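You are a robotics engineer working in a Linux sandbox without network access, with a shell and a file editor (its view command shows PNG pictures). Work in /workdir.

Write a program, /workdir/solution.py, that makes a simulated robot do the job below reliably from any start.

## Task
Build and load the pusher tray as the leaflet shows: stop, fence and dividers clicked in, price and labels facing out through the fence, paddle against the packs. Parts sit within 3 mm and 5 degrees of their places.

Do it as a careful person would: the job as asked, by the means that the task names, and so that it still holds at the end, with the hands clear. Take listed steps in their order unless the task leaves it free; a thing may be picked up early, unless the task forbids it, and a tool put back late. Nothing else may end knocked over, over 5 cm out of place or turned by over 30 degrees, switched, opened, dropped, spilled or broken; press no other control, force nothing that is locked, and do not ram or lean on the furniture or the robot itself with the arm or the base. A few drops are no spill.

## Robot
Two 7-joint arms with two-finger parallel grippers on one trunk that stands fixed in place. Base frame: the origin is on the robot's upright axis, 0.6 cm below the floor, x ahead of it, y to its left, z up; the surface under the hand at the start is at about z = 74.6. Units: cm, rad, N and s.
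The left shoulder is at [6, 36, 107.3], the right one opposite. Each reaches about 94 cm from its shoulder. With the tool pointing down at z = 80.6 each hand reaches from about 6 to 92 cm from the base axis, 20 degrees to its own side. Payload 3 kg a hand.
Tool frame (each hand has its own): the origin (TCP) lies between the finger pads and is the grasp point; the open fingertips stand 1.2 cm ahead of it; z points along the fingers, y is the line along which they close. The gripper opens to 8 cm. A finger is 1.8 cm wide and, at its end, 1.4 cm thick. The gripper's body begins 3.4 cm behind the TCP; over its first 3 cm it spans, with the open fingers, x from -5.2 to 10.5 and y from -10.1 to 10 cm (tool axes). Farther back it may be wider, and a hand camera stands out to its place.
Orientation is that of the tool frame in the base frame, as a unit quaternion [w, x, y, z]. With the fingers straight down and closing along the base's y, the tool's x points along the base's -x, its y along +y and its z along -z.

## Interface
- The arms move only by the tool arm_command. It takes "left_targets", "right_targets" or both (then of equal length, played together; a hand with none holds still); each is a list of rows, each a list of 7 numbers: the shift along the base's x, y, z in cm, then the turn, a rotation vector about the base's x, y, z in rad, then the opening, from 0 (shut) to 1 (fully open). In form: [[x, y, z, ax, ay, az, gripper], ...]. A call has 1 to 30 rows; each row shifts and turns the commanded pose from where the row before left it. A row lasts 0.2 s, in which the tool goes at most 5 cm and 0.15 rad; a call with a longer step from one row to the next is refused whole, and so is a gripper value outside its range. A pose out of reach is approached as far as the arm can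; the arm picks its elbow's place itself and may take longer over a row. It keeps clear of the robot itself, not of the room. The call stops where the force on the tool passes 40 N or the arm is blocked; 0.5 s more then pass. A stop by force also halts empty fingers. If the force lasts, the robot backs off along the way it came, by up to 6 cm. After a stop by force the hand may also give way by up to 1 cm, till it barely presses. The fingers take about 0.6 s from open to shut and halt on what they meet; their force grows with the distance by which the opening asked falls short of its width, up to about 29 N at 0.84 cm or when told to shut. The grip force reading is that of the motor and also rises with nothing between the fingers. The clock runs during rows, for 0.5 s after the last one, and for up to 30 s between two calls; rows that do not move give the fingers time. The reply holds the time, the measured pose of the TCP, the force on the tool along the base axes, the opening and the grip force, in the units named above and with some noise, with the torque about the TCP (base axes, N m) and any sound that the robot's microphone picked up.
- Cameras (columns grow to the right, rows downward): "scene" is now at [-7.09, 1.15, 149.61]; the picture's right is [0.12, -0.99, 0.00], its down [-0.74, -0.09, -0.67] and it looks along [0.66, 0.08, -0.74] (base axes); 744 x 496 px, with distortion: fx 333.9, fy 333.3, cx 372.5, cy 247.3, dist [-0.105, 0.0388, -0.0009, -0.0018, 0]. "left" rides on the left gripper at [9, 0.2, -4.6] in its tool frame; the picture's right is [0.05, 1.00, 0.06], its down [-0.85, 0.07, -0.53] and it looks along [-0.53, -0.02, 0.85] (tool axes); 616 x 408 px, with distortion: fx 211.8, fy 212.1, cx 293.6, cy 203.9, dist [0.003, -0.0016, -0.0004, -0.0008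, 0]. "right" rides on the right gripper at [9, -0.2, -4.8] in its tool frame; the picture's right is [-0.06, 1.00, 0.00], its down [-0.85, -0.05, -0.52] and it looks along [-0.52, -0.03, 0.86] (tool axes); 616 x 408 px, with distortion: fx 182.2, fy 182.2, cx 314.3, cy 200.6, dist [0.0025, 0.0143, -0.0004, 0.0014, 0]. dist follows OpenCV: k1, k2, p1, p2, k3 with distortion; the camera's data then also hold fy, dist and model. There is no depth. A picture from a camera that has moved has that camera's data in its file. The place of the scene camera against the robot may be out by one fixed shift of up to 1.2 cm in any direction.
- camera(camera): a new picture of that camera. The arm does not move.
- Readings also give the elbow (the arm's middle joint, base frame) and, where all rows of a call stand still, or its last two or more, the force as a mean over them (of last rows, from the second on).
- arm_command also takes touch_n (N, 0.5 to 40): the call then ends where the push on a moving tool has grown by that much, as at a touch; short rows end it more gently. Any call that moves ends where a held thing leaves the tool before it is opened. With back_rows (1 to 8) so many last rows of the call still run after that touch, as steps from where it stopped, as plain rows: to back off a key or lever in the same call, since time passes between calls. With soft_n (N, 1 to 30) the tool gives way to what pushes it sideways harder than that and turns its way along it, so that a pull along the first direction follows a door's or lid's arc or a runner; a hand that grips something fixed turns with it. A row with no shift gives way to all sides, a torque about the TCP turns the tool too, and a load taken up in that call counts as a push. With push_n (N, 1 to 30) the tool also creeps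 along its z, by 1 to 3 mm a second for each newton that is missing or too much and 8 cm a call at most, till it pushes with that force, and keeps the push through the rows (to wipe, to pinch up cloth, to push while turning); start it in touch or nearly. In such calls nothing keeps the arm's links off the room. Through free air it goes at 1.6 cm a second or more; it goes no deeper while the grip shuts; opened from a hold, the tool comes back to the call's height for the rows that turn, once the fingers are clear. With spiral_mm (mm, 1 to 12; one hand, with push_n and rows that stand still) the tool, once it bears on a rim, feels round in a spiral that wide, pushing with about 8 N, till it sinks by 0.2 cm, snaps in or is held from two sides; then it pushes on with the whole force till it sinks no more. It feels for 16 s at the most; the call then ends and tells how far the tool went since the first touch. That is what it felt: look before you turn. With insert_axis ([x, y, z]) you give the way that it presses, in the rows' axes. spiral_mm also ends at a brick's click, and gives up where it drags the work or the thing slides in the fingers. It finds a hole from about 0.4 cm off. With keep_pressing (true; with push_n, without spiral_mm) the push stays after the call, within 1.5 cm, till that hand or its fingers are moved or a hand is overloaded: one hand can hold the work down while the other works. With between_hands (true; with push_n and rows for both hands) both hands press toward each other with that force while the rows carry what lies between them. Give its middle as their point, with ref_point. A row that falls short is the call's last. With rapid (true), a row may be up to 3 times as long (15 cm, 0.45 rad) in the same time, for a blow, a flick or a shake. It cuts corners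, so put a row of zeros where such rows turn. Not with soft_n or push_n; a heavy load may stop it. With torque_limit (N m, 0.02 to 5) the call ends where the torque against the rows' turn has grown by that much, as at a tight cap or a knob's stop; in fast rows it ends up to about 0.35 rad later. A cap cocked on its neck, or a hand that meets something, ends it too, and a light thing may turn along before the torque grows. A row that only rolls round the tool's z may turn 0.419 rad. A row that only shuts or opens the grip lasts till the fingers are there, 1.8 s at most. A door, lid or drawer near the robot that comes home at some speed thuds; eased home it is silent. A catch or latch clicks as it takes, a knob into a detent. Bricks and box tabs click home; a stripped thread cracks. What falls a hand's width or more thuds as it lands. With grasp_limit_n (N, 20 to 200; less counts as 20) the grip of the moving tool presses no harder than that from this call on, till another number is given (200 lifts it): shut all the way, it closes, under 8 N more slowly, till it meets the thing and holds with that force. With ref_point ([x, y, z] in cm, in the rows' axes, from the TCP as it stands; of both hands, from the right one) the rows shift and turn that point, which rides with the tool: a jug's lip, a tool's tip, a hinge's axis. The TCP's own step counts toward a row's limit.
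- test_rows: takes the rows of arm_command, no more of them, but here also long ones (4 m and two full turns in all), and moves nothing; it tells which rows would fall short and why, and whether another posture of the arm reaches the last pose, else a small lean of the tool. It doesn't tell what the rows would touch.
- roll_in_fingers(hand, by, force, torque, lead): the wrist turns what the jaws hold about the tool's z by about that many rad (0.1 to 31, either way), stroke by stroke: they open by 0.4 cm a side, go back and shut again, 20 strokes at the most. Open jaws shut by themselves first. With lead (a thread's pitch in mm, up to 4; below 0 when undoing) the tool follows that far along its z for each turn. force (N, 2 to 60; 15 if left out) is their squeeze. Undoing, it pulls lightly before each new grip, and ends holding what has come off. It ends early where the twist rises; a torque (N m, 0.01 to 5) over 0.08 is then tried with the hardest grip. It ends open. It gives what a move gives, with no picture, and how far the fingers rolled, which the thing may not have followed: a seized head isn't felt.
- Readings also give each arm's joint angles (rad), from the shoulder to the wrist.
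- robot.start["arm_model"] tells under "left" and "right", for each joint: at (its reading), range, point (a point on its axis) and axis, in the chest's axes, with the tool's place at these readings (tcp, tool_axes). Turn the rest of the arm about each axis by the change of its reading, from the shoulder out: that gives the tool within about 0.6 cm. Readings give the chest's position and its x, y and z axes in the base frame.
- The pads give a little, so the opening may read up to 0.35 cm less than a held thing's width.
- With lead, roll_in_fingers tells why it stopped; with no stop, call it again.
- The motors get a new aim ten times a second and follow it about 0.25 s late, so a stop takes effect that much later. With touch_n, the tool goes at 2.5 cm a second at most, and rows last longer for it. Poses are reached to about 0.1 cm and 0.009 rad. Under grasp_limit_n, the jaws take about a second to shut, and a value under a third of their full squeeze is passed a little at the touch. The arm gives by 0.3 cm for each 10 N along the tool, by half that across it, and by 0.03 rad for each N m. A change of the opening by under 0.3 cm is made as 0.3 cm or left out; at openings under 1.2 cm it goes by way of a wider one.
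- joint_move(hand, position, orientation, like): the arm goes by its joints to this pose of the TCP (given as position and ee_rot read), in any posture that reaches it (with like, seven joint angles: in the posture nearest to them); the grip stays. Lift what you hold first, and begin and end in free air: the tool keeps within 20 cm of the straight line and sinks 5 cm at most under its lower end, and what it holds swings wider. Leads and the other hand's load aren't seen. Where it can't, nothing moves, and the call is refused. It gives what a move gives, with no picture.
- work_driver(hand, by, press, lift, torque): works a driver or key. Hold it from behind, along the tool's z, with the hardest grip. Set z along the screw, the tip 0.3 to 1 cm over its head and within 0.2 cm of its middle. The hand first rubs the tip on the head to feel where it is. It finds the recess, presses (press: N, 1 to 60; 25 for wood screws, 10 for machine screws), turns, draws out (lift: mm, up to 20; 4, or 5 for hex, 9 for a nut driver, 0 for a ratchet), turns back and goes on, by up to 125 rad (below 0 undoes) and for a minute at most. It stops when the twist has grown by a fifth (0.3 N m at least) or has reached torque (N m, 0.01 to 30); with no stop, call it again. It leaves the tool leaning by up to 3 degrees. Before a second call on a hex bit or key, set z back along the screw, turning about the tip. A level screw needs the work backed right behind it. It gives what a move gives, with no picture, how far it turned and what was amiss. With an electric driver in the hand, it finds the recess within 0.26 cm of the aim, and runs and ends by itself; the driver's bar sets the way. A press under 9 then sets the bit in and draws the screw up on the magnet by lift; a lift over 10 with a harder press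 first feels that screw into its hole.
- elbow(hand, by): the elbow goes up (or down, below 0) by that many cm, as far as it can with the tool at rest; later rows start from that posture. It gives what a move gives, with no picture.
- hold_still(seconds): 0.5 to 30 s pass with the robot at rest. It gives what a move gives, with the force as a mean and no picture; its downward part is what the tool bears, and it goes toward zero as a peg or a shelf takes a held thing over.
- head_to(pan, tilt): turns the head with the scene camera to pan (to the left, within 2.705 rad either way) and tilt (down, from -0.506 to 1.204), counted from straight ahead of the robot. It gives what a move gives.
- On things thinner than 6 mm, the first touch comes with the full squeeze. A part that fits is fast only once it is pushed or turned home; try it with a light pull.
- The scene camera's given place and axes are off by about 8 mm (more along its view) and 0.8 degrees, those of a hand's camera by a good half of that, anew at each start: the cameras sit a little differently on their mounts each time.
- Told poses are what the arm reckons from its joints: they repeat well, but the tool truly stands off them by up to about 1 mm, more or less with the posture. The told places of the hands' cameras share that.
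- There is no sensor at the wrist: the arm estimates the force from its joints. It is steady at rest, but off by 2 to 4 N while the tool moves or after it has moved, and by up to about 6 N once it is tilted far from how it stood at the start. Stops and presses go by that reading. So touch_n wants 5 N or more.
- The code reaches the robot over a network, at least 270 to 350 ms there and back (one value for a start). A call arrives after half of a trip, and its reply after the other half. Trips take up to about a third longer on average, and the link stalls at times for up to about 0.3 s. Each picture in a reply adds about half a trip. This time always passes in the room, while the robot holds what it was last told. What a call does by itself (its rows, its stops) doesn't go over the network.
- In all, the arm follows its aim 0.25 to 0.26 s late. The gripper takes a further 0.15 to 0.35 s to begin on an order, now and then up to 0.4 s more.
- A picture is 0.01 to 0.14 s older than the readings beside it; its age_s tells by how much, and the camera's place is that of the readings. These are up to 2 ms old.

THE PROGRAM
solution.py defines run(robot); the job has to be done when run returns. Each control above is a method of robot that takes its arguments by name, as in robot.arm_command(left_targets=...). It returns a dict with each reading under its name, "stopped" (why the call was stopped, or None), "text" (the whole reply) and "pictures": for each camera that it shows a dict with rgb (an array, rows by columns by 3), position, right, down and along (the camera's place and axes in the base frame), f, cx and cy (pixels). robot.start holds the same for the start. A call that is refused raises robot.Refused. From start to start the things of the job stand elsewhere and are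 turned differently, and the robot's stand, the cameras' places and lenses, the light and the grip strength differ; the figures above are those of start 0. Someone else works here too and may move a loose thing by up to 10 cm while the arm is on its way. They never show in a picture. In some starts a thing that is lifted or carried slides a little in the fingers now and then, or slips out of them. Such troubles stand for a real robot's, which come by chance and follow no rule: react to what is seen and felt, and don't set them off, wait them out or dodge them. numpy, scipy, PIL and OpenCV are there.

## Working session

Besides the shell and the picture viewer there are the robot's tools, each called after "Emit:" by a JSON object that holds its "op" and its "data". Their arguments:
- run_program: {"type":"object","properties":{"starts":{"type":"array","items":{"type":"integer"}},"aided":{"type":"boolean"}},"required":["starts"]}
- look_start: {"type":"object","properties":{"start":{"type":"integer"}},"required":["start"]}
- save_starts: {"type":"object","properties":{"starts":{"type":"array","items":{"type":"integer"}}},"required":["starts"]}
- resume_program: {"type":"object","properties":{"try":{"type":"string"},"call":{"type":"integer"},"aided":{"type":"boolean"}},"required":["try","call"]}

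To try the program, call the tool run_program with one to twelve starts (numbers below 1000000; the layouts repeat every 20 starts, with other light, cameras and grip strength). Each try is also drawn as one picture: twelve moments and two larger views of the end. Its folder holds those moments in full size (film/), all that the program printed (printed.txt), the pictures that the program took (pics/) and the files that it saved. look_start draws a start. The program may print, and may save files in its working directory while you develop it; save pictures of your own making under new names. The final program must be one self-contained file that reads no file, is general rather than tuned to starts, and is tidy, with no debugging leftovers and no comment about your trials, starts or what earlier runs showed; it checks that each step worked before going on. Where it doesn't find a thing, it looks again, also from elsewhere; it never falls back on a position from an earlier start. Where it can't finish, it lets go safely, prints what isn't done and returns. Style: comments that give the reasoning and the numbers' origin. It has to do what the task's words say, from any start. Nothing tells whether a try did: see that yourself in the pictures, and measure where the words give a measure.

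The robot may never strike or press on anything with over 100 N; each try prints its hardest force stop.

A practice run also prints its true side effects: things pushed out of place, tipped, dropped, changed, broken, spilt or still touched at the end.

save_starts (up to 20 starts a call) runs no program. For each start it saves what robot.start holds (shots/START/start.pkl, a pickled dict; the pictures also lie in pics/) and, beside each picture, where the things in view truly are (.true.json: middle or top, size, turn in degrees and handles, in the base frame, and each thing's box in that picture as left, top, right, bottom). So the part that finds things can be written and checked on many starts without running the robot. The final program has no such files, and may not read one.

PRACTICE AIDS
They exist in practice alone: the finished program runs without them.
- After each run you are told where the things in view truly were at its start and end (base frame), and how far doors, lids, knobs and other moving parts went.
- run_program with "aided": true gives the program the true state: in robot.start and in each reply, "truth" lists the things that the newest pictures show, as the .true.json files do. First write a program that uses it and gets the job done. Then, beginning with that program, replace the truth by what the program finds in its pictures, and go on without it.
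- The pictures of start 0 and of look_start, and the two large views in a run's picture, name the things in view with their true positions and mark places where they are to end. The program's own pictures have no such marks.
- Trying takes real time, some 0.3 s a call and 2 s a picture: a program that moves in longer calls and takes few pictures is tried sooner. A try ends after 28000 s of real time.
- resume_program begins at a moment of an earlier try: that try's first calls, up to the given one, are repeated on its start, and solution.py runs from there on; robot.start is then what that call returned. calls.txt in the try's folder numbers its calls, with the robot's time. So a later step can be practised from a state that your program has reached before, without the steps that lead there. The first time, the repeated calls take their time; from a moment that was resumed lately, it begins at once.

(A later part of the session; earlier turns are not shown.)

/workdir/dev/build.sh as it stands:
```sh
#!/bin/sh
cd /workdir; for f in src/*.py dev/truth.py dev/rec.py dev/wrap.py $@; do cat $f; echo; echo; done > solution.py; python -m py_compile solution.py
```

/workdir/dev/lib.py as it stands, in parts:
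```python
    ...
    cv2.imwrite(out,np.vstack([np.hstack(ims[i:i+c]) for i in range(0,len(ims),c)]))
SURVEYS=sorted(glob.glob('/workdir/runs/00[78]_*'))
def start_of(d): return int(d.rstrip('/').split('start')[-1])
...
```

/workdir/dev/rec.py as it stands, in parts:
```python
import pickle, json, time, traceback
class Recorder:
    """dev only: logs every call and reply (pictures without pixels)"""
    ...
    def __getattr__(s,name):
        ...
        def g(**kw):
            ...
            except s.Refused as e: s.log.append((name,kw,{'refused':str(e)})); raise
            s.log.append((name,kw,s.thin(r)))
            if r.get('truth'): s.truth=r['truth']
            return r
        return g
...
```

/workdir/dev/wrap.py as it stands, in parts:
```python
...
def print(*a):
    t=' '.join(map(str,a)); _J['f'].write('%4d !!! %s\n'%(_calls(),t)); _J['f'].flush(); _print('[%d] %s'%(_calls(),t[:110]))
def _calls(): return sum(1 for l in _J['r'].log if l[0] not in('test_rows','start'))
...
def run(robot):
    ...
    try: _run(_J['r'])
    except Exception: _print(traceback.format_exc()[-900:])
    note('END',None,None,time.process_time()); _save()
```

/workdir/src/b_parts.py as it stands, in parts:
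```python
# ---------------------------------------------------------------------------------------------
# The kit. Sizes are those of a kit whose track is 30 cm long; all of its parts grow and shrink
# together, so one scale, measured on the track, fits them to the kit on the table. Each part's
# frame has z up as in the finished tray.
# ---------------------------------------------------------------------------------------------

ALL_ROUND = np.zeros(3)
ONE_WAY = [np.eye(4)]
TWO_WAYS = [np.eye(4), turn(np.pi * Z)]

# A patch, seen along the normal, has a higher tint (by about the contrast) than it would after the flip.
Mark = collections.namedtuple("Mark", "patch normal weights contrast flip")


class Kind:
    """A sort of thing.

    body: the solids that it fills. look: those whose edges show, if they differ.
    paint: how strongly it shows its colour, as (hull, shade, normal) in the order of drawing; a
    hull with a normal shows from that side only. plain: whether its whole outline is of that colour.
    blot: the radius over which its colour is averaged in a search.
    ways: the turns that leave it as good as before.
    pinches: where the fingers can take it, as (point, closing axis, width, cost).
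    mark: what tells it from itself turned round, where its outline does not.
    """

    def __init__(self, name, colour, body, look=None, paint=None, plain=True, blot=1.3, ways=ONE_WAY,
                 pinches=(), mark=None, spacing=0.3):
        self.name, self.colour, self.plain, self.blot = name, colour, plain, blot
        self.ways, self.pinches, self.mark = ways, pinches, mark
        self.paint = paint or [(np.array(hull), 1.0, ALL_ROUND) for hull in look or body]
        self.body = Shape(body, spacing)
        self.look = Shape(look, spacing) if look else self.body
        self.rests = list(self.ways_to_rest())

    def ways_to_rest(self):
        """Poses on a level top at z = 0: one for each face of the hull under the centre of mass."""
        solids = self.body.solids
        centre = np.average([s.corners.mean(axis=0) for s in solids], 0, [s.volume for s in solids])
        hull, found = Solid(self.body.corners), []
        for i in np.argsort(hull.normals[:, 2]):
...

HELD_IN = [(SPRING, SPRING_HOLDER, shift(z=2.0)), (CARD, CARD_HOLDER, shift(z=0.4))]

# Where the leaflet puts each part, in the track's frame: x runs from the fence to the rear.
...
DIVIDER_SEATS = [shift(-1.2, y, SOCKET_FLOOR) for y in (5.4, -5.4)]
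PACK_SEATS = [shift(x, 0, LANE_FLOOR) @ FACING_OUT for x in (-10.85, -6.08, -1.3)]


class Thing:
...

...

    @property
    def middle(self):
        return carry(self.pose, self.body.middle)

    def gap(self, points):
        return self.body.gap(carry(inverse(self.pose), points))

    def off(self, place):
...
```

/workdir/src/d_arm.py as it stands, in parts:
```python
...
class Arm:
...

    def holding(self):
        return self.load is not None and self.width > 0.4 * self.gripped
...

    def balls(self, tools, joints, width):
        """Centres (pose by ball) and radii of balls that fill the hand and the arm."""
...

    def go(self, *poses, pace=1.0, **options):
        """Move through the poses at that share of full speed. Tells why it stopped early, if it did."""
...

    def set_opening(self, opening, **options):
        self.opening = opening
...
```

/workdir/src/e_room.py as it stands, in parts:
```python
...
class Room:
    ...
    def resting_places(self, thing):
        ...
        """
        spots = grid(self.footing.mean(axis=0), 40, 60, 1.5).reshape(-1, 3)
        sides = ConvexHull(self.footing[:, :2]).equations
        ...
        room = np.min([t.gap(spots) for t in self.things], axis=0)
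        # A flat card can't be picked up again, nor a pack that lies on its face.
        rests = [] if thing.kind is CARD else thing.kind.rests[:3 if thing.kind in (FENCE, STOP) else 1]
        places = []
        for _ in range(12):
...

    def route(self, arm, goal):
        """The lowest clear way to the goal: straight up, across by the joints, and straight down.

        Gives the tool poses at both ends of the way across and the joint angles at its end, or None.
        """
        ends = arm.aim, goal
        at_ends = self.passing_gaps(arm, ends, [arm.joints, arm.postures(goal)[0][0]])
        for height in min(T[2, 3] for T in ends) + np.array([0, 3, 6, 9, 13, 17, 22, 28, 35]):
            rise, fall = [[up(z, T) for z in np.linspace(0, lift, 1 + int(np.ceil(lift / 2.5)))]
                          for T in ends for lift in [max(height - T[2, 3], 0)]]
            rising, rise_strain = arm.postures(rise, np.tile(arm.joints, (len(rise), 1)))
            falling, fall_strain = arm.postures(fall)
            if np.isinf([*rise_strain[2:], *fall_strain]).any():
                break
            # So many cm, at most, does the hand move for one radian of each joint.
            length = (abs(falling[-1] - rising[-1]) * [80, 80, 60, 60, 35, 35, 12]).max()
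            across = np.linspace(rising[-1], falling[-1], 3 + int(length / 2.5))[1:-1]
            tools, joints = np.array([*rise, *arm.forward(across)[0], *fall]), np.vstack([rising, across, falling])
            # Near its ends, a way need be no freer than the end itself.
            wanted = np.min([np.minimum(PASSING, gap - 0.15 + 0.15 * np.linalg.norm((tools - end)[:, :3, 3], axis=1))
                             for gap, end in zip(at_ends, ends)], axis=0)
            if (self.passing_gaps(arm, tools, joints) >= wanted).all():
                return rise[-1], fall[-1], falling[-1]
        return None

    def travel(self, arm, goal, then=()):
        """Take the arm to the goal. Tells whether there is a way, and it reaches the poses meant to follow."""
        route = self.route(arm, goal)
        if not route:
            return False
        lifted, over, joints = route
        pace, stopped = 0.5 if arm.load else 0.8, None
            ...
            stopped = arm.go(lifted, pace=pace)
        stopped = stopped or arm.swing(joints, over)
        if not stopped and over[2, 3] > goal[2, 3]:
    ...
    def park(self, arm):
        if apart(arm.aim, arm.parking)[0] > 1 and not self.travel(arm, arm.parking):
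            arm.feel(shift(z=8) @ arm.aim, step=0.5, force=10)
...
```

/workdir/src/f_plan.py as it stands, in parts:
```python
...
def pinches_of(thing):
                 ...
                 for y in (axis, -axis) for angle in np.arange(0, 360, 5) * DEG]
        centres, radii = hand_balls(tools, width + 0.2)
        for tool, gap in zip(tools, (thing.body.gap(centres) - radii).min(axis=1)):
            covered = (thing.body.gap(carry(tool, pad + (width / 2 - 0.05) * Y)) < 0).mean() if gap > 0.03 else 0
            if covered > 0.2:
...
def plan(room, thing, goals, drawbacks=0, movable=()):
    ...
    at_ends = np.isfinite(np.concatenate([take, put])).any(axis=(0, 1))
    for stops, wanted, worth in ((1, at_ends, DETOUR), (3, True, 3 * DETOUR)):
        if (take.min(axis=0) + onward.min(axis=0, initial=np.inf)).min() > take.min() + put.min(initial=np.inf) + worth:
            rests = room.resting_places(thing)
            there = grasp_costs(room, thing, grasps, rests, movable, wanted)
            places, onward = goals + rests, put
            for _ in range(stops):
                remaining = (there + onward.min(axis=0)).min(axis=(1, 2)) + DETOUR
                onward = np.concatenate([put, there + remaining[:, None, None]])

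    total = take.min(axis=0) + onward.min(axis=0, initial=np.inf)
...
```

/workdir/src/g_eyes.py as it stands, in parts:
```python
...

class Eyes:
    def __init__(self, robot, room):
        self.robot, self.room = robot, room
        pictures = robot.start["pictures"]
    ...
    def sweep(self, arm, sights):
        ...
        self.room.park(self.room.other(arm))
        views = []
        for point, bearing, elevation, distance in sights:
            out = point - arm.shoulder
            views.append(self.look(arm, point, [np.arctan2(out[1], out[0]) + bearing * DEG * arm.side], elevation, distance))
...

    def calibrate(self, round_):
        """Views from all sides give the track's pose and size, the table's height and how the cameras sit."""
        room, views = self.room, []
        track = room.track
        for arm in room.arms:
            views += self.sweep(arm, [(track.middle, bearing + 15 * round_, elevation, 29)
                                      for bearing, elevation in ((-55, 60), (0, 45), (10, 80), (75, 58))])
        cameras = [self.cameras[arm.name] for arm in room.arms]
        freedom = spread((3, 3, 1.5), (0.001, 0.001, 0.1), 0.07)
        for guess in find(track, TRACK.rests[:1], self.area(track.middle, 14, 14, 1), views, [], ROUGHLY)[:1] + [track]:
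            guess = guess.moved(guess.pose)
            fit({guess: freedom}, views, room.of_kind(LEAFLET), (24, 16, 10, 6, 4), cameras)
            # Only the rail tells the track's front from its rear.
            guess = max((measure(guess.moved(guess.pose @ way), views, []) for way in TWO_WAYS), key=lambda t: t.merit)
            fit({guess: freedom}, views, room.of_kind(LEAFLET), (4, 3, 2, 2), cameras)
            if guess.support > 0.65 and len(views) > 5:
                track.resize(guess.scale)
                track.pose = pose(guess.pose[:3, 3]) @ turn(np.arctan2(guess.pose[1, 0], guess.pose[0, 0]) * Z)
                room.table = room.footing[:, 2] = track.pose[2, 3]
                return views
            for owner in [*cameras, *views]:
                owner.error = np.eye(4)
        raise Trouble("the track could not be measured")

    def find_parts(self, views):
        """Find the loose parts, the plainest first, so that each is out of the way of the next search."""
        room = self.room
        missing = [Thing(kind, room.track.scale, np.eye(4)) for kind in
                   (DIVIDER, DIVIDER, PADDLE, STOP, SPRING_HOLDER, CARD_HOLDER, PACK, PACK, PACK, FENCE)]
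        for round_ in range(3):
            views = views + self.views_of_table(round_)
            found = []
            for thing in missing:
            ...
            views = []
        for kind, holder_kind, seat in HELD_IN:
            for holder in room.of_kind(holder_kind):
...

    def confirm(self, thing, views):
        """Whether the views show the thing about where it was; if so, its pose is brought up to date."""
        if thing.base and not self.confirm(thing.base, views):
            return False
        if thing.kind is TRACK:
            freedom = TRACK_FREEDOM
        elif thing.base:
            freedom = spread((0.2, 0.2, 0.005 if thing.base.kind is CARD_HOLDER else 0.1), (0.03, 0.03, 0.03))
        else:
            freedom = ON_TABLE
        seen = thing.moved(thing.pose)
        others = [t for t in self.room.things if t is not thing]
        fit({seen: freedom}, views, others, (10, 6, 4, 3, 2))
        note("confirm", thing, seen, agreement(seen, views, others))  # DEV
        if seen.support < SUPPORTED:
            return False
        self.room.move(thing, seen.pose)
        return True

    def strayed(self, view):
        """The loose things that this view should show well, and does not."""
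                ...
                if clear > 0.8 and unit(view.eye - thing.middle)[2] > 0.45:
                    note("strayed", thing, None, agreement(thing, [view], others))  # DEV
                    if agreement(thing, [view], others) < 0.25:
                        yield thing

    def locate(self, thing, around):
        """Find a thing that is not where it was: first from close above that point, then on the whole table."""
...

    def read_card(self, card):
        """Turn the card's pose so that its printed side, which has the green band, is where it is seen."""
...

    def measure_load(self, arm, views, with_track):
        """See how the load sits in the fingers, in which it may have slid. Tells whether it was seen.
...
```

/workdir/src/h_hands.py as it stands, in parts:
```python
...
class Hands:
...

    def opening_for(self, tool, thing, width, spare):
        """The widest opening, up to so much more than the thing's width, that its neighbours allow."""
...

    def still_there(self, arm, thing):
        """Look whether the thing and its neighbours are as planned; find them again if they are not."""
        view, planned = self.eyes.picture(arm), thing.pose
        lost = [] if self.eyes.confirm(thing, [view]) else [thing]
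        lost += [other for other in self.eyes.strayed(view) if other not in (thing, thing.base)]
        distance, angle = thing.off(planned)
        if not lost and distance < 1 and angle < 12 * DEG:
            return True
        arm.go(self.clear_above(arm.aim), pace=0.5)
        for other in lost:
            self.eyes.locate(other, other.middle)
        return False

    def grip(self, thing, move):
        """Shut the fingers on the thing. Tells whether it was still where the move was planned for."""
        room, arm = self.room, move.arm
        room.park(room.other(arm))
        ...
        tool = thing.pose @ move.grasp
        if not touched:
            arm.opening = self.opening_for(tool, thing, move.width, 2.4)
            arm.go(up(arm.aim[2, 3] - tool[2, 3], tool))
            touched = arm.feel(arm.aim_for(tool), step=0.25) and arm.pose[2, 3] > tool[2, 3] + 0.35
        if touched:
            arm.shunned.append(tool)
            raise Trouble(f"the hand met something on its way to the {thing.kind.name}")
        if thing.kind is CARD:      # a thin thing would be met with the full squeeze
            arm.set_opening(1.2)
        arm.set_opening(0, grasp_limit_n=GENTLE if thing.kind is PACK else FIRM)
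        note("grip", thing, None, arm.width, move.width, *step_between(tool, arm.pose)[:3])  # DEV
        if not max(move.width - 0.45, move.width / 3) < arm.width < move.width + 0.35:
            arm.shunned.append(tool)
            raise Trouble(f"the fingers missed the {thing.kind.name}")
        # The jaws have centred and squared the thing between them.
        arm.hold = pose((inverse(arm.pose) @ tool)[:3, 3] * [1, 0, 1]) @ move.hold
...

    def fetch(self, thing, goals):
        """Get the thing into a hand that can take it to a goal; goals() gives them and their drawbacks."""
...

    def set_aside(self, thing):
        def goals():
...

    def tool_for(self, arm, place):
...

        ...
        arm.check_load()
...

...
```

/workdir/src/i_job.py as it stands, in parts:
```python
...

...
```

```bash
cd /workdir && python - <<'EOF'
exec(open('dev/ed.py').read())
# ---- arm
sub('d_arm.py','''    def balls(self, tools, joints, width):''','''    def climb(self, tool, height, joints=None):
        """Tool poses and joint angles from that pose straight up to the height, or as far as the arm reaches."""
        lift = max(height - tool[2, 3], 0)
        tools = [up(z, tool) for z in np.linspace(0, lift, 1 + int(np.ceil(lift / 2)))]
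        joints, strain = self.postures(tools, None if joints is None else np.tile(joints, (len(tools), 1)))
        count = 1 + np.isfinite(strain[1:]).cumprod().sum()
        return tools[:count], joints[:count]

    def balls(self, tools, joints, width):''')
between('d_arm.py','    def go(self, *poses','    def set_opening(','''    def take_in(self, reply):
        """Note the reply to a move. Tells why the move stopped early, if it did."""
        self.listen(reply)
        if reply["stopped"]:
            self.aim = self.pose
            if "left the tool" in reply["stopped"]:     # the fingers are still closing on nothing
                self.listen(self.robot.hold_still(seconds=1.5))
        return reply["stopped"]

    def go(self, *poses, pace=1.0, **options):
        """Move through the poses at that share of full speed. Tells why it stopped early, if it did."""
        rows = self.rows(poses, pace)
        for first in range(0, len(rows), ROWS):
            stopped = self.take_in(self.robot.arm_command(**{self.name + "_targets": rows[first:first + ROWS]}, **options))
            if stopped:
                return stopped
        self.aim = poses[-1]
        return None

    def swing(self, postures, goal):
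        """Move by the joints through the postures, the last being the goal's. Tells why it stopped early, if it did.

        Rows would leave the posture to the arm, whose shoulder then drifts till it turns over.
        """
        for posture, tool in zip(postures, [*self.forward(postures)[0][:-1], goal]):
            orientation = np.roll(Rotation.from_matrix(tool[:3, :3]).as_quat(), 1)
            try:
                stopped = self.take_in(self.robot.joint_move(hand=self.name, position=tool[:3, 3].tolist(),
                                                             orientation=orientation.tolist(), like=posture.tolist()))
            except self.robot.Refused:
                note("refused", None, None, *tool[:3, 3])  # DEV
                stopped = self.go(*self.forward(np.linspace(self.joints, posture, 9))[0][1:-1], tool, pace=0.6)
            if stopped:
                return stopped
            self.aim = tool
        return None

''')
# ---- room
between('e_room.py','    def route(self, arm, goal):','    def travel(self','''    def route(self, arm, goal):
        """The lowest clear way to the goal: straight up, across by the joints, and straight down.

        Gives the tool poses at both ends of the way across and the postures along it, or None.
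        """
        ends, (last, strain) = (arm.aim, goal), arm.postures(goal)
        if np.isinf(strain[0]):
            return None
        at_ends = self.passing_gaps(arm, ends, [arm.joints, last[0]])
        for height in min(T[2, 3] for T in ends) + np.array([0, 3, 6, 9, 13, 17, 22, 28, 35]):
            (rise, rising), (fall, falling) = arm.climb(arm.aim, height, arm.joints), arm.climb(goal, height)
            # Legs of one radian at most keep the tool as near to their chords as joint_move wants.
            legs = 1 + int(abs(falling[-1] - rising[-1])[:6].max())
            arched = min(rise[-1][2, 3], fall[-1][2, 3]) < height - 1       # an end is too far off to be raised
            keys = np.linspace(rising[-1], falling[-1], 1 + max(legs, 3 * arched))
            if arched:
                keys[1:-1] = [arm.climb(T, height, q)[1][-1] for T, q in zip(arm.forward(keys)[0], keys)][1:-1]
            # So many cm, at most, does the hand move for one radian of each joint.
            count = 1 + int((abs(np.diff(keys, axis=0)) * [80, 80, 60, 60, 35, 35, 12]).max() / 2.5)
            across = np.vstack([np.linspace(a, b, 1 + count)[1:] for a, b in zip(keys, keys[1:])])
            tools, joints = np.array([*rise, *arm.forward(across)[0][:-1], *fall]), [*rising, *across[:-1], *falling]
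            # Near its ends, a way need be no freer than the end itself.
            wanted = np.min([np.minimum(PASSING, gap - 0.3 + 0.12 * np.linalg.norm((tools - end)[:, :2, 3], axis=1))
                             for gap, end in zip(at_ends, ends)], axis=0)
            if (self.passing_gaps(arm, tools, joints) >= wanted).all():
                return rise[-1], fall[-1], keys[1:]
        return None

''')
sub('e_room.py','lifted, over, joints = route','lifted, over, postures = route')
sub('e_room.py','arm.swing(joints, over)','arm.swing(postures, over)')
sub('e_room.py','''        spots = grid(self.footing.mean(axis=0), 40, 60, 1.5)''','''        if thing.kind is CARD:      # it can't be picked off the bare table
            return [holder.pose @ way @ thing.sized(CARD_IN_HOLDER) for holder in self.of_kind(CARD_HOLDER) for way in TWO_WAYS]
        spots = grid(self.footing.mean(axis=0), 40, 60, 1.5)''')
sub('e_room.py','''        # A flat card can't be picked up again, nor a pack that lies on its face.
        rests = [] if thing.kind is CARD else thing.kind.rests[:3 if thing.kind in (FENCE, STOP) else 1]
''','''        rests = thing.kind.rests[:3 if thing.kind in (PADDLE, FENCE, STOP) else 1]
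''')
sub('b_parts.py','''HELD_IN = [(SPRING, SPRING_HOLDER, shift(z=2.0)), (CARD, CARD_HOLDER, shift(z=0.4))]
''','''SPRING_IN_HOLDER, CARD_IN_HOLDER = shift(z=2.0), shift(z=0.4)
''')
sub('g_eyes.py','for kind, holder_kind, seat in HELD_IN:','for kind, holder_kind, seat in ((SPRING, SPRING_HOLDER, SPRING_IN_HOLDER), (CARD, CARD_HOLDER, CARD_IN_HOLDER)):')
# ---- plan
sub('f_plan.py','''        centres, radii = hand_balls(tools, width + 0.2)
        for tool, gap in zip(tools, (thing.body.gap(centres) - radii).min(axis=1)):
''','''        # The hand has to stay clear of the thing's other parts even if it comes 2 mm off.
        centres, radii = hand_balls([T @ shift(x, 0, 0.15) for T in tools for x in (-0.15, 0.15)], width + 0.2)
        for tool, gap in zip(tools, (thing.body.gap(centres) - radii).reshape(len(tools), -1).min(axis=1)):
''')
sub('f_plan.py','''            rests = room.resting_places(thing)
            there = grasp_costs(room, thing, grasps, rests, movable, wanted)
''','''            rests = room.resting_places(thing)
            there = grasp_costs(room, thing, grasps, rests, movable, wanted)
            if holder and np.isinf(there[..., -1]).all():
                # It has slid so that the hand would meet the table first: it is let go from just above.
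                held = np.arange(len(grasps.tools)) == len(rows)
                there = np.minimum(there, grasp_costs(room, thing, grasps, up(1.5, np.array(rests)), movable, held))
''')
sub('f_plan.py','''    for stops, wanted, worth in ((1, at_ends, DETOUR), (3, True, 3 * DETOUR)):
''','''    for stops, wanted, worth in ((1, at_ends, DETOUR), (3, True, 3 * DETOUR)) if thing.kind is not CARD else ():
''')
# ---- eyes
between('g_eyes.py','    def calibrate(self, round_):','    def find_parts(','''    def calibrate(self, round_):
        """Views from all sides give the track's pose and size, the table's height and how the cameras sit."""
        room, close = self.room, []
        track, leaflet = room.things[0], room.things[1:]
        for arm in room.arms:
            close += self.sweep(arm, [(track.middle, bearing + 15 * round_, elevation, distance) for bearing, elevation,
                                      distance in ((-55, 60, 29), (0, 45, 34), (10, 80, 25), (75, 58, 29))])
        views = close + self.views_of_table(0)
        cameras = [self.cameras[arm.name] for arm in room.arms]
        freedom = spread((3, 3, 1.5), (0.001, 0.001, 0.1), 0.07)
        for guess in find(track, TRACK.rests[:1], self.area(track.middle, 14, 14, 1), close, [], ROUGHLY)[:1] + [track]:
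            guess = guess.moved(guess.pose)
            fit({guess: freedom}, close, leaflet, (24, 16, 10, 6, 4), cameras)
            # Only the rail tells the track's front from its rear.
            guess = ranked(measure(guess.moved(guess.pose @ way), close, []) for way in TWO_WAYS)[0]
            fit({guess: freedom}, close, leaflet, (4, 3, 2), cameras)
            # Only views from farther off tell a small track from cameras that sit farther back.
            fit({guess: freedom}, views, leaflet, (7, 5, 4, 3, 3, 2, 2, 2), cameras)
            note("calibrate", track, guess, guess.scale)  # DEV
            if guess.support > 0.6 and len(close) > 5:
                track.resize(guess.scale)
                track.pose = pose(guess.pose[:3, 3]) @ turn(np.arctan2(guess.pose[1, 0], guess.pose[0, 0]) * Z)
                room.table = room.footing[:, 2] = track.pose[2, 3]
                return views
            for owner in [*cameras, *views]:
                owner.error = np.eye(4)
        raise Trouble("the track could not be measured")

''')
sub('g_eyes.py','''            views = views + self.views_of_table(round_)
''','''            views = self.views_of_table(round_) if round_ else views
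''')
sub('g_eyes.py','''                break
            views = []
''','''                break
''')
between('g_eyes.py','    def confirm(self, thing, views):','    def strayed(','''    def confirm(self, thing, views):
        """Whether the views show the thing about where it was; if so, its pose is brought up to date."""
        if thing.base and not self.confirm(thing.base, views):
            return False
        if thing.kind is TRACK:
            freedom = TRACK_FREEDOM
        elif thing.base:
            freedom = spread(*PLAY.get(thing.kind, (0.1, 0.01)), frame=thing.pose)
        else:
            freedom = ON_TABLE
        seen = measure(thing, views, self.room.things, freedom, (6, 4, 3, 2) if thing.base else (10, 6, 4, 3, 2))
        note("confirm", thing, seen, seen.merit, facing(seen, views, self.room.besides(thing)))  # DEV
        if seen.support < SUPPORTED:
            return False
        self.room.move(thing, seen.pose)
        return True

''')
sub('g_eyes.py','''

class Eyes:''','''# How much a part can shift and turn where it sits, along its own axes.
PLAY = {PADDLE: ((0.5, 0.02, 0.02), 0.002), SPRING: (0.1, 0.01), CARD: ((0.1, 0.05, 0.005), (0.02, 0.005, 0.01)),
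        PACK: ((0.3, 0.3, 0.03), (0.005, 0.005, 0.05))}


class Eyes:''')
sub('g_eyes.py','''                    note("strayed", thing, None, agreement(thing, [view], others))  # DEV
                    if agreement(thing, [view], others) < 0.25:
''','''                    if agreement(thing, [view], others) < 0.25:
                        note("STRAYED", thing, None, agreement(thing, [view], others))  # DEV
''')
between('g_eyes.py','    def locate(self, thing, around):','    def read_card(','''    def locate(self, thing):
        """Find a thing that is not where it was: first from close above that place, then on the whole table."""
        around = np.r_[thing.middle[:2], self.room.table + 2]
        for round_ in range(4):
            if round_ < 2:
                views = self.sweep(self.nearer_arm(around), [(around, bearing + 40 * round_, elevation, 30)
                                                             for bearing, elevation in ((-50, 58), (0, 85), (50, 58))])
                area = self.area(around, 18, 18)
            else:
                views, area = self.views_of_table(round_ - 2), self.area(self.room.track.middle, 34, 54)
            if not views:
                continue
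            if thing.base:
                near, carrier = best_views(thing.middle, views), thing.carrier
                if (self.confirm(carrier, near) or self.search(carrier, area, views)) and self.confirm(thing, near):
                    return
            if self.search(thing, area, views, fallen=True):
                return
        raise Trouble(f"the {thing.kind.name} is nowhere to be seen")

''')
sub('b_parts.py','''    def gap(self, points):
        return self.body.gap''','''    @property
    def carrier(self):
        """The thing on the table in which this one sits, or else itself."""
        return self.base.carrier if self.base else self

    def gap(self, points):
        return self.body.gap''')
between('g_eyes.py','    def measure_load(self',None,'''    def views_of_load(self, arm):
        """The hand's own camera sees a flat part edge on; the other hand looks at its face."""
        load = arm.load
        bearings = np.arctan2(arm.pose[1, 1], arm.pose[0, 1]) + np.array([25, -25, 155, -155]) * DEG
        points = carry(load.pose, load.look.points[::max(1, len(load.look.points) // 30)])
        views = [self.look(self.room.other(arm), points, bearings, 35, 22), self.picture(arm)]
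        arm.check_load()
        return [view for view in views if view]

    def measure_load(self, arm, views, with_track):
        """See how the load sits in the fingers, in which it may have slid. Tells whether it was seen.

        The track is measured in the same views, so that errors of the cameras' poses cancel.
        """
        room, load = self.room, arm.load
        others = [t for t in room.things if t not in (load, room.track)]
        turning = load.kind is not SPRING       # it is round, so that its turn neither shows nor matters

        def fitted(start, give, reaches):
            slip = spread((0.6 * give, 0.05, 0.6 * give), (0.015, 0.12 * give * turning, 0.015), frame=arm.pose)
            slip[:3, 3:6] = np.cross(slip[3:6, 3:6].T, (start - arm.pose)[:3, 3]).T     # it turns about the pads
            pair = load.moved(start), room.track.moved(room.track.pose)
            fit(dict(zip(pair, (slip, TRACK_FREEDOM)[:1 + with_track])), views, others, reaches)
            return pair

        seen, track = fitted(load.pose, 0.25, (6, 4, 3, 2, 2))
        first = seen  # DEV
        if seen.support < 0.72:
            turned = [arm.pose @ turn(angle * turning * Y) @ arm.hold for angle in np.arange(-15, 16) * 6 * DEG]
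            offsets = lattice(3, 0, 3) @ arm.pose[:3, :3].T
            number, offset = np.unravel_index(match(load, turned, offsets, views, others).argmax(), (31, len(offsets)))
            starts = [load.pose, pose(offsets[offset]) @ turned[number], turned[13], turned[17],
                      up(-0.7, load.pose), up(-1.5, load.pose)]
            slid = max((fitted(T, 1, FROM_AFAR) for T in starts), key=lambda pair: pair[0].support)
            if slid[0].support > max(seen.support + 0.05, 0.5):
                seen, track = slid
        note("load", load, seen, first.support, track.support if with_track else 0)  # DEV
        if seen.support < SUPPORTED or with_track and track.support < SUPPORTED:
            return False
        arm.hold = inverse(arm.pose) @ seen.pose
        room.move(load, seen.pose)
        room.move(room.track, track.pose)
        return True
''')
# ---- hands
between('h_hands.py','    def still_there(self','    def grip(self','''    def still_there(self, arm, thing):
        """Look whether the thing and its neighbours are as planned; find them again if they are not."""
        view, planned = self.eyes.picture(arm), thing.pose
        lost = [other for other in self.eyes.strayed(view) if other is not thing.carrier]
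        # From some sides a thing's edges hardly show; then its colour has to do.
        if not self.eyes.confirm(thing, [view]) and agreement(thing, [view], self.room.besides(thing)) < 0.6:
            lost.append(thing)
        distance, angle = thing.off(planned)
        if not lost and distance < 1 and angle < 12 * DEG:
            return True
        self.room.lost += lost
        arm.go(self.clear_above(arm.aim), pace=0.5)
        self.eyes.find_lost()
        return False

''')
sub('g_eyes.py','''    def read_card(self, card):''','''    def find_lost(self):
        while self.room.lost:
            self.locate(self.room.lost[-1])
            self.room.lost.pop()

    def read_card(self, card):''')
sub('h_hands.py','''        if touched:
            arm.shunned.append(tool)
            raise Trouble(f"the hand met something on its way to the {thing.kind.name}")
        if thing.kind is CARD:      # a thin thing would be met with the full squeeze
            arm.set_opening(1.2)
        arm.set_opening(0, grasp_limit_n=GENTLE if thing.kind is PACK else FIRM)
        note("grip", thing, None, arm.width, move.width, *step_between(tool, arm.pose)[:3])  # DEV
        if not max(move.width - 0.45, move.width / 3) < arm.width < move.width + 0.35:
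            arm.shunned.append(tool)
            raise Trouble(f"the fingers missed the {thing.kind.name}")
''','''        if not touched:
            if thing.kind is CARD:      # a thin thing would be met with the full squeeze
                arm.set_opening(1.2)
            arm.set_opening(0, grasp_limit_n=GENTLE if thing.kind is PACK else FIRM)
        note("grip", thing, None, touched, arm.width, move.width, *step_between(tool, arm.pose)[:3])  # DEV
        if touched or not max(move.width - 0.45, move.width / 3) < arm.width < move.width + 0.35:
            arm.shunned.append(tool)
            room.lost.append(thing)
            raise Trouble(f"the fingers missed the {thing.kind.name}")
''')
between('h_hands.py','    def fetch(self, thing, goals):','    def set_aside(','''    def fetch(self, thing, goals, lift=3.5):
        """Get the thing into a hand that can take it to a goal; goals() gives them and their drawbacks."""
        room = self.room
        for _ in range(10):
            held = room.holder(thing)
            movable = [] if held or thing.kind is PACK else [pack for pack in room.of_kind(PACK) if not pack.base]
            move = plan(room, thing, *goals(), movable)
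            note("plan", thing, None, plan.cost[0], move.arm.side, move.final, len(move.blockers))  # DEV
            in_the_way = [arm.load for arm in room.arms if arm.load not in (None, thing)] + move.blockers
            if in_the_way:
                self.set_aside(in_the_way[0])
                continue
            if not held:
                if not self.grip(thing, move):
                    continue
                move.arm.go(up(lift, move.arm.aim), pace=0.2)
                move.arm.check_load()
            if move.final:
                return move
            self.set_down(move)
        raise Trouble(f"could not get hold of the {thing.kind.name}")

''')
between('h_hands.py','    def tool_for(self','    def release(self','''    def tool_for(self, arm, place, short=0.2):
        """The tool pose that puts the load at that place, or little short of it, however it now sits in the fingers."""
        grasp = Grasps([(inverse(arm.hold), arm.width - SLACK / 2, 0)])
        if np.isinf(grasp_costs(self.room, arm.load, grasp, [up(short, place)])[0, self.room.arms.index(arm), 0]):
            raise Trouble(f"the {arm.load.kind.name} has slid too far in the fingers")
        return place @ inverse(arm.hold)

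    def set_down(self, move):
        room, arm, thing = self.room, move.arm, move.arm.load
        tool = move.place @ inverse(arm.hold)
        room.bring(arm, up(OVER, tool), [tool])
        self.eyes.measure_load(arm, self.eyes.views_of_load(arm), with_track=False)
        tool = self.tool_for(arm, move.place, short=1.5)
        room.make_way(arm, [tool])
        arm.go(up(OVER - 0.5, tool), pace=0.3)
        if not arm.feel(up(0.5, tool), step=0.3):
            arm.feel(arm.aim_for(up(-1.5, tool)))
        note("down", thing, None, arm.pose[2, 3] - tool[2, 3])  # DEV
        if arm.pose[2, 3] > tool[2, 3] + 1.5:
            arm.shunned.append(tool)
            raise Trouble(f"something lies where the {thing.kind.name} was to be set down")
        self.release(arm, move.place)

''')
between('h_hands.py','    def release(self','    def press(self','''    def release(self, arm, place, base=None):
        """Let go of the load, which then lies at that place, and take the hand up."""
        arm.check_load()
        thing, arm.load = arm.load, None
        thing.base = base
        self.room.move(thing, place)
        arm.set_opening(self.opening_for(arm.pose, thing, arm.width, 1.6))
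        arm.go(up(2, arm.aim), pace=0.15)
        self.room.make_way(arm, [self.clear_above(arm.aim)])
        arm.go(self.clear_above(arm.aim), pace=0.5)

    def hold_over(self, arm, base, seat, depth):
        """Bring the load above its seat in the base, and measure both with both hands' cameras."""
        room, eyes, watcher = self.room, self.eyes, self.room.other(arm)
        for _ in range(3):
            tool = base.pose @ seat @ inverse(arm.hold)
            room.bring(arm, up(depth + OVER, tool), [up(depth, tool)])
            views = eyes.views_of_load(arm)
            if eyes.measure_load(arm, views, with_track=True):
                if base is not room.track:
                    eyes.confirm(base, views)
                return
            if eyes.confirm(room.track, views):
                watcher.shunned.append(watcher.pose)
            else:
                eyes.search(room.track, eyes.area(room.track.middle, 14, 14, 1), views)
        raise Trouble(f"the {arm.load.kind.name} is not to be made out in the fingers")

    def lower_into(self, arm, place, depth, across, beyond=0.5):
        """Lower the load, by feel, that deep between its guides to its place, or that far beyond.

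        Where it lands on their rim, it is tried a little to either side along across, its own axis.
        """
        tool = self.tool_for(arm, place)
        self.room.make_way(arm, [up(depth, tool), up(depth / 2, tool), tool])
        arm.go(up(depth + OVER - 0.5, tool), pace=0.3)
        for aside in (0, 0.1, -0.1, 0.2, -0.2):
            goal = pose(aside * place[:3, :3] @ across) @ tool
            arm.check_load()
            touched = arm.feel(arm.aim_for(up(depth + 0.5, goal)), step=0.4)
            if not touched:
                arm.settle(up(depth + 0.5, goal))
                touched = depth > 1.5 and (arm.feel(arm.aim_for(up(depth - 0.7, goal)))
                                           or arm.feel(arm.aim_for(up(0.5, goal)), step=0.35))
            if not touched:
                arm.feel(arm.aim_for(up(-beyond, goal)))
            arm.check_load()
            note("lower", arm.load, None, aside, *step_between(goal, arm.pose)[:3])  # DEV
            # Till it is pressed, a part stands up to 0.3 proud of its socket's floor; on the rim, 0.6.
            if arm.pose[2, 3] < goal[2, 3] + 0.42:
                return
            arm.go(up(max(goal[2, 3] + depth + 0.6 - arm.pose[2, 3], 0.5), arm.aim), pace=0.15)
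        raise Trouble(f"the {arm.load.kind.name} does not go into its seat")

''')
open('src/i_job.py','w').write('''# ---------------------------------------------------------------------------------------------
# The job, in the leaflet's order
# ---------------------------------------------------------------------------------------------

TRIES = 10
NEAR_ENOUGH = 0.3, 5 * DEG      # as the task has it
PADDLE_WITHIN = 0.15            # the rear pack goes by the paddle, and the middle one needs its room


class Job:
    def __init__(self, robot):
        self.robot = robot
        self.room = Room([Arm(robot, name, self.listen) for name in ("left", "right")], 74.2)
        self.eyes = Eyes(robot, self.room)
        self.hands = Hands(self.room, self.eyes)
        self.clicked = False    # whether the part last put in has been heard to click
        self.seats = {}         # each part in the tray, with its seat in its base
        self.homes = {}         # each holder that was moved, with where it stood
        self.surveys = 0

    def listen(self, reply):
        self.clicked |= any(sound in str(reply.get("heard")) for sound in ("snap", "click"))
        for arm in self.room.arms:
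            arm.read(reply)
            if arm.holding():
                self.room.move(arm.load, arm.pose @ arm.hold)

    def steps(self):
        return [("find the parts", self.survey),
                ("slide the paddle on", self.fit_paddle),
                ("put the spring in", self.fit_spring),
                ("leave the paddle in its place", self.fit_paddle),
                ("click the fence in", self.click_in, FENCE, FENCE_SEAT),
                ("click the stop in", self.click_in, STOP, STOP_SEAT),
                ("put the price card in", self.fit_card),
                ("leave the card's holder where it was", self.put_holder_back),
                ("click the first divider in", self.click_in, DIVIDER, DIVIDER_SEATS[0]),
                ("click the second divider in", self.click_in, DIVIDER, DIVIDER_SEATS[1]),
                ("load the front pack", self.load_outer_pack, TRACK, FRONT_PACK_SEAT, 1),
                ("load the rear pack", self.load_outer_pack, PADDLE, PACK_AT_PADDLE, -1),
                ("load the middle pack", self.load_middle_pack)]

    def attempt(self, step, *arguments):
        """Do a step, starting over from what is then seen whenever it goes wrong. Tells whether it is done."""
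        for _ in range(TRIES):
            try:
                self.eyes.find_lost()
                step(*arguments)
                return True
            except (Trouble, self.robot.Refused) as trouble:
                print(f"Trouble: {trouble}")
                self.hands.back_off()
        return False

    def finish(self):
        """Leave whatever is still held on the table, and take the hands away."""
        for arm in self.room.arms:
            if arm.load:
                self.hands.set_aside(arm.load)
        for arm in self.room.arms:
            self.room.park(arm)

    def survey(self):
        room, eyes = self.room, self.eyes
        for arm in room.arms:       # first above the leaflet's height, wherever it may stand
            arm.go(pose((min(arm.aim[0, 3], 52), arm.aim[1, 3], 112), arm.aim[:3, :3]))
            room.park(arm)
        scene = eyes.find_track_and_leaflet()
        self.surveys += 1
        views = eyes.calibrate(self.surveys - 1)
        fit({room.of_kind(LEAFLET)[0]: spread(2, (0, 0, 0.1), 0.05)}, scene + views, room.things, (20, *FROM_AFAR),
            [eyes.cameras["scene"]])
        note("leaflet", room.things[1], room.things[1])  # DEV
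        eyes.find_parts(views)
        note("survey", None, None)  # DEV

    def next_part(self, kind):
        """The part of that kind to go on with: one that has been begun, else the nearest to the track."""
        parts = [part for part in self.room.of_kind(kind) if part not in self.seats]
        return min(parts, key=lambda part: (not self.room.holder(part), self.room.track.gap(part.middle)))

    def lies_in(self, part, base, seat):
        return not self.room.holder(part) and np.less(part.off(base.pose @ seat), NEAR_ENOUGH).all()

    def bring_over(self, part, base, seat, depth):
        """Hold the part above its seat. Gives the arm, and the place, as the part is turned to go there."""
        move = self.hands.fetch(part, lambda: ([base.pose @ seat @ way for way in part.kind.ways], 0))
        seat = min((seat @ way for way in part.kind.ways), key=lambda T: apart(base.pose @ T, move.place)[1])
        self.hands.hold_over(move.arm, base, seat, depth)
        return move.arm, base.pose @ seat

    def put_in(self, part, base, seat, depth, across):
        """Set the part into a seat of that depth, unless it is there already."""
        if not self.lies_in(part, base, seat):
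            arm, place = self.bring_over(part, base, seat, depth)
            self.clicked = False
            self.hands.lower_into(arm, place, depth, across)
            self.hands.release(arm, place, base)
        part.base = base

    def check(self, part, base, seat):
        """Make sure that the part is in its seat; before it counts as amiss, it is looked at from more sides."""
        room, eyes = self.room, self.eyes
        part.base = base
        views = [eyes.picture(arm) for arm in room.arms if not arm.parked()]
        for sights in ([], [(part.middle, bearing, 55, 22) for bearing in (-50, 10, 70)]):
            views += eyes.sweep(eyes.nearer_arm(part.middle), sights) if sights else []
            seen = eyes.confirm(part, views)
            note("check", part, None, seen, *part.off(base.pose @ seat))  # DEV
            if seen and self.lies_in(part, base, seat):
                self.seats[part] = seat
                return
        if not seen:
            room.lost.append(part)
        raise Trouble(f"the {part.kind.name} is not in its seat")

    def fit_paddle(self):
        """Set the paddle down behind the rail and slide it on, bearing lightly on the track."""
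        room, hands, track, paddle = self.room, self.hands, self.room.track, self.room.of_kind(PADDLE)[0]
        entry, seat = paddle.sized(PADDLE_ENTRY), paddle.sized(PADDLE_SEAT)
        if paddle in self.seats and paddle.off(track.pose @ seat)[0] < PADDLE_WITHIN:
            return
        along = (inverse(track.pose) @ paddle.pose)[0, 3]
        if along < entry[0, 3] and self.lies_in(paddle, track, shift(along, 0, seat[2, 3])):
            arm = hands.fetch(paddle, lambda: ([track.pose @ seat], 0), lift=0).arm     # it is on the rail
        else:
            arm, place = self.bring_over(paddle, track, entry, 0)
            hands.lower_into(arm, place, 0, X)
            arm.go(up(-0.1, arm.aim))
            along = entry[0, 3]
        start, before = arm.aim, track.pose
        room.make_way(arm, [start, before @ seat @ inverse(arm.hold)])
        # The track is so light that a paddle butting against the rail would push it along unfelt.
        stations = [(x, step) for x, step in ((entry[0, 3] - 2.5, 0.2), (seat[0, 3] + 0.5, 0.4)) if x < along]
        for x, step in stations + [(seat[0, 3], 0.1)]:
            ahead = track.pose[:3, 0] * (x - (inverse(track.pose) @ paddle.pose)[0, 3])
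            stuck = arm.feel(pose(ahead) @ arm.aim, step, force=10)
            arm.check_load()
            views = [self.eyes.picture(a) for a in room.arms if not a.parked()]
            if not self.eyes.measure_load(arm, views, with_track=True):
                self.eyes.confirm(track, views)
            note("slide", paddle, None, stuck, *step_between(before, track.pose)[:2], (inverse(track.pose) @ paddle.pose)[0, 3] - x)  # DEV
            if stuck or apart(before, track.pose)[0] > 0.5:
                arm.go(start, pace=0.1)
                hands.release(arm, paddle.pose)
                raise Trouble("the paddle does not slide along the rail")
        hands.release(arm, track.pose @ seat, track)
        self.check(paddle, track, seat)

    def fit_spring(self):
        spring, paddle = self.next_part(SPRING), self.room.of_kind(PADDLE)[0]
        seat = spring.sized(SPRING_IN_PADDLE)
        self.put_in(spring, paddle, seat, CUP_DEPTH, Y)
        self.check(spring, paddle, seat)

    def click_in(self, kind, seat):
        """Set a part into its socket, let go and press it home: in the middle, and if need be toward the ends."""
        part = self.next_part(kind)
        along, across = (X, Y) if kind is DIVIDER else (Y, X)
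        self.put_in(part, self.room.track, part.sized(seat), SLAB_TOP - SOCKET_FLOOR, across)
        top = part.body.corners[part.body.corners[:, 2] > part.body.high[2] - 0.01]
        for share in (0, 0.6, -0.6):
            if not self.clicked:
                self.hands.press(part, top.mean(axis=0) + share * (top @ along).max() * along, lambda: self.clicked)
        if not self.clicked:
            part.base = None
            self.room.lost.append(part)
            raise Trouble(f"the {kind.name} did not click")
        self.seats[part], self.clicked = part.sized(seat), False

    def fit_card(self):
        room, hands, card = self.room, self.hands, self.next_part(CARD)
        seat = card.sized(CARD_SEAT)
        if card.base and card.base.kind is CARD_HOLDER:
            if not self.eyes.read_card(card):
                room.lost.append(card)
                raise Trouble("the price card is not to be read")
            # A card can't be laid down for the other hand, but it can be taken there in its holder.
            if not within_one_reach(room, card, room.track.pose @ seat):
                self.homes.setdefault(card.base, card.base.pose)
                hands.set_down(hands.fetch(card.base, lambda: handing_places(room, card, room.track.pose @ seat)))
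        self.put_in(card, room.track, seat, SLOT_DEPTH * card.scale, Y)
        self.check(card, room.track, seat)

    def put_holder_back(self):
        for holder, home in self.homes.items():
            self.hands.set_down(self.hands.fetch(holder, lambda: ([home], 0)))

    def load_outer_pack(self, base_kind, seat, inward):
        """Lower a pack half a centimetre clear of the fence or the paddle, then move it up to them."""
        pack, base = self.next_part(PACK), self.room.of_kind(base_kind)[0]
        seat, depth = pack.sized(seat), LANE_DEPTH * pack.scale
        if not self.lies_in(pack, base, seat):
            arm, place = self.bring_over(pack, base, shift(0.5 * inward) @ seat, depth)
            self.hands.lower_into(arm, place, depth, Y)
            tool = base.pose @ seat @ inverse(arm.hold)
            tool[2, 3] = arm.pose[2, 3] + 0.08
            arm.go(up(0.15, arm.aim), tool, pace=0.04)
            arm.settle(tool)
            self.hands.release(arm, base.pose @ seat, self.room.track)
        self.check(pack, self.room.track, inverse(self.room.track.pose) @ base.pose @ seat)

    def load_middle_pack(self):
        """There is no room for fingers between the packs: this one slides down the last bit by itself."""
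        pack, track = self.next_part(PACK), self.room.track
        seat = pack.sized(FRONT_PACK_SEAT)
        seat[0, 3] = np.mean([T[0, 3] for part, T in self.seats.items() if part.kind is PACK])
        if not self.lies_in(pack, track, seat):
            depth = pack.body.high[2] - LET_GO
            arm, place = self.bring_over(pack, track, up(LET_GO, seat), depth)
            self.hands.lower_into(arm, place, depth, Y, beyond=0)
            self.hands.release(arm, track.pose @ seat, track)
        self.check(pack, track, seat)


def run(robot):
    job = Job(robot)
    steps = job.steps()
    while steps and job.attempt(*steps[0][1:]):
        steps.pop(0)
    job.room.lost.clear()
    job.attempt(job.finish)
    print("Not done: " + "; ".join(name for name, *_ in steps) if steps else "The tray is built and loaded.")
''')
sub('b_parts.py','''PACK_SEATS = [shift(x, 0, LANE_FLOOR) @ FACING_OUT for x in (-10.85, -6.08, -1.3)]
''','''FRONT_PACK_SEAT = shift(-10.85, 0, LANE_FLOOR) @ FACING_OUT
PACK_AT_PADDLE = shift(-4.75, 0, LANE_FLOOR - SLAB_TOP) @ FACING_OUT    # 0.05 into its face, so that they touch
# How far the spring goes into the paddle, the card into the fence, and a pack past the paddle's top.
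CUP_DEPTH, SLOT_DEPTH, LANE_DEPTH = 1.2, 3.0, 6.5
''')
sub('i_job.py','''

class Job:''','''LET_GO = 1.9                    # fingers reach 1.5 cm down a pack, and stay 0.4 above its neighbours


class Job:''')
sub('d_arm.py','''    def holding(self):''','''    def parked(self):
        return apart(self.pose, self.parking)[0] < 1

    def holding(self):''')
sub('e_room.py','if apart(arm.aim, arm.parking)[0] > 1 and not','if not arm.parked() and not')
sub('h_hands.py','''    def opening_for(self''','''    def back_off(self):
        """After a mishap: note what has slipped out, and lift the hands off whatever they are near."""
        room = self.room
        for arm in room.arms:
            if arm.load and not arm.holding():
                room.lost.append(arm.load)
                arm.load = None
            if not arm.load and arm.width < OPEN - 0.5:
                arm.set_opening(min(arm.width + 1.5, OPEN))
            if arm.pose[2, 3] < room.table + 2 * TALLEST and room.passing_gaps(arm, [arm.pose], arm.joints)[0] < 1:
                arm.feel(up(3.5, arm.aim), step=0.4, force=12)

    def opening_for(self''')
s=open('dev/rec.py').read()
if 'LIMIT' not in s:
    s=s.replace("            s.log.append((name,kw,s.thin(r)))\n","            s.log.append((name,kw,s.thin(r)))\n            if r.get('time',0)>LIMIT: raise KeyError('dev time limit')\n").replace("class Recorder:","LIMIT=1500\nclass Recorder:"); open('dev/rec.py','w').write(s)
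s=open('dev/wrap.py').read()
s=s.replace("_print('[%d] %s'%(_calls(),t[:110]))","_J['last']=t[:90]").replace("except Exception: _print(traceback.format_exc()[-900:])","except Exception: print('CRASH',traceback.format_exc()[-900:].replace('\\n','|'))\n    _print(_J['last'])")
open('dev/wrap.py','w').write(s)
s=open('tmp/t7.py').read(); s=s.replace("def one(n):","PACK_SEATS=[shift(x,0,LANE_FLOOR)@FACING_OUT for x in (-10.85,-6.08,-1.3)]\ndef one(n):",1); open('tmp/t7.py','w').write(s)
EOF
cat > tmp/t17.py <<'EOF'
# offline: whole survey on recorded pictures
exec(open('/workdir/dev/lib.py').read())
def one(d):
    r=Replay(d); R,vs,tr=survey_views(r); E=r.eyes; t0=time.time()
    for c in E.cameras.values(): c.error=np.eye(4)
    R.things=[]; R.table=74.2; R.footing=box((20,110),50,(74.2,))
    sc=r.view([n for n in range(20) if r.calls[n][0]=='camera' and r.calls[n][1]['camera']=='scene'][0])
    E.picture=lambda arm=None:sc; q=[vs[:4],vs[4:8]]; E.sweep=lambda *a:q.pop(0); E.views_of_table=lambda k:vs[8:16]
    for a in R.arms: a.go=lambda *a:None
    R.park=lambda a:None
    try: r.job.survey()
    except Trouble as e: print(e)
    out=d.split('/')[-1]+' %.0fs'%(time.time()-t0)
    for t in R.things:
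        x=min((x for x in tr if x.kind is t.kind),key=lambda x:np.linalg.norm(x.middle-t.middle)); a=t.off(x.pose)[1]/DEG
        out+=' %s %.1f'%(t.kind.name[:2],np.linalg.norm(x.middle-t.middle))+('/%d'%a if (a>3)!=(t.kind is FENCE) and t.kind is not CARD else '')
    return out
for o in pmap(one,sorted(sum([glob.glob('/workdir/runs/'+a.replace(':','_start')) for a in sys.argv[1:]],[]))): print(o)
EOF
OMP_NUM_THREADS=1 python tmp/t17.py '011_*'
```

```text
011_start0 39s tr 0.1 le 1.8 di 0.1 di 0.1 pa 0.0 st 0.1 sp 0.1 ca 0.0 pa 0.1 pa 0.1 pa 0.1 fe 0.1 sp 0.1 pr 0.1
011_start1 39s tr 0.1 le 1.3 di 0.1 di 0.1 pa 0.1 st 0.1 sp 0.1 ca 0.1 pa 0.1 pa 0.1 pa 0.1 fe 0.1 sp 0.1 pr 0.2
011_start2 58s tr 0.1 le 3.3 di 0.1 di 0.1 pa 0.1 st 0.1 sp 0.1 ca 0.1 pa 0.1 pa 0.1 pa 13.0/91 fe 0.1 sp 0.1 pr 0.1
011_start4 41s tr 0.1 le 1.3 di 0.1 di 0.1 pa 0.1 st 0.1 sp 0.1 ca 0.1 pa 0.1 pa 0.1 pa 0.1 fe 0.1 sp 0.1 pr 0.2
011_start5 39s tr 0.1 le 6.7 di 0.0 di 0.1 pa 0.1 st 0.1 sp 0.1 ca 0.1 pa 0.1 pa 0.1 pa 0.1 fe 0.1 sp 0.0 pr 0.1
011_start7 42s tr 0.1 le 1.2 di 0.1 di 0.2 pa 0.2 st 0.2 sp 0.2 ca 0.2 pa 0.2 pa 0.2 pa 0.1 fe 0.1 sp 0.2 pr 0.2
```

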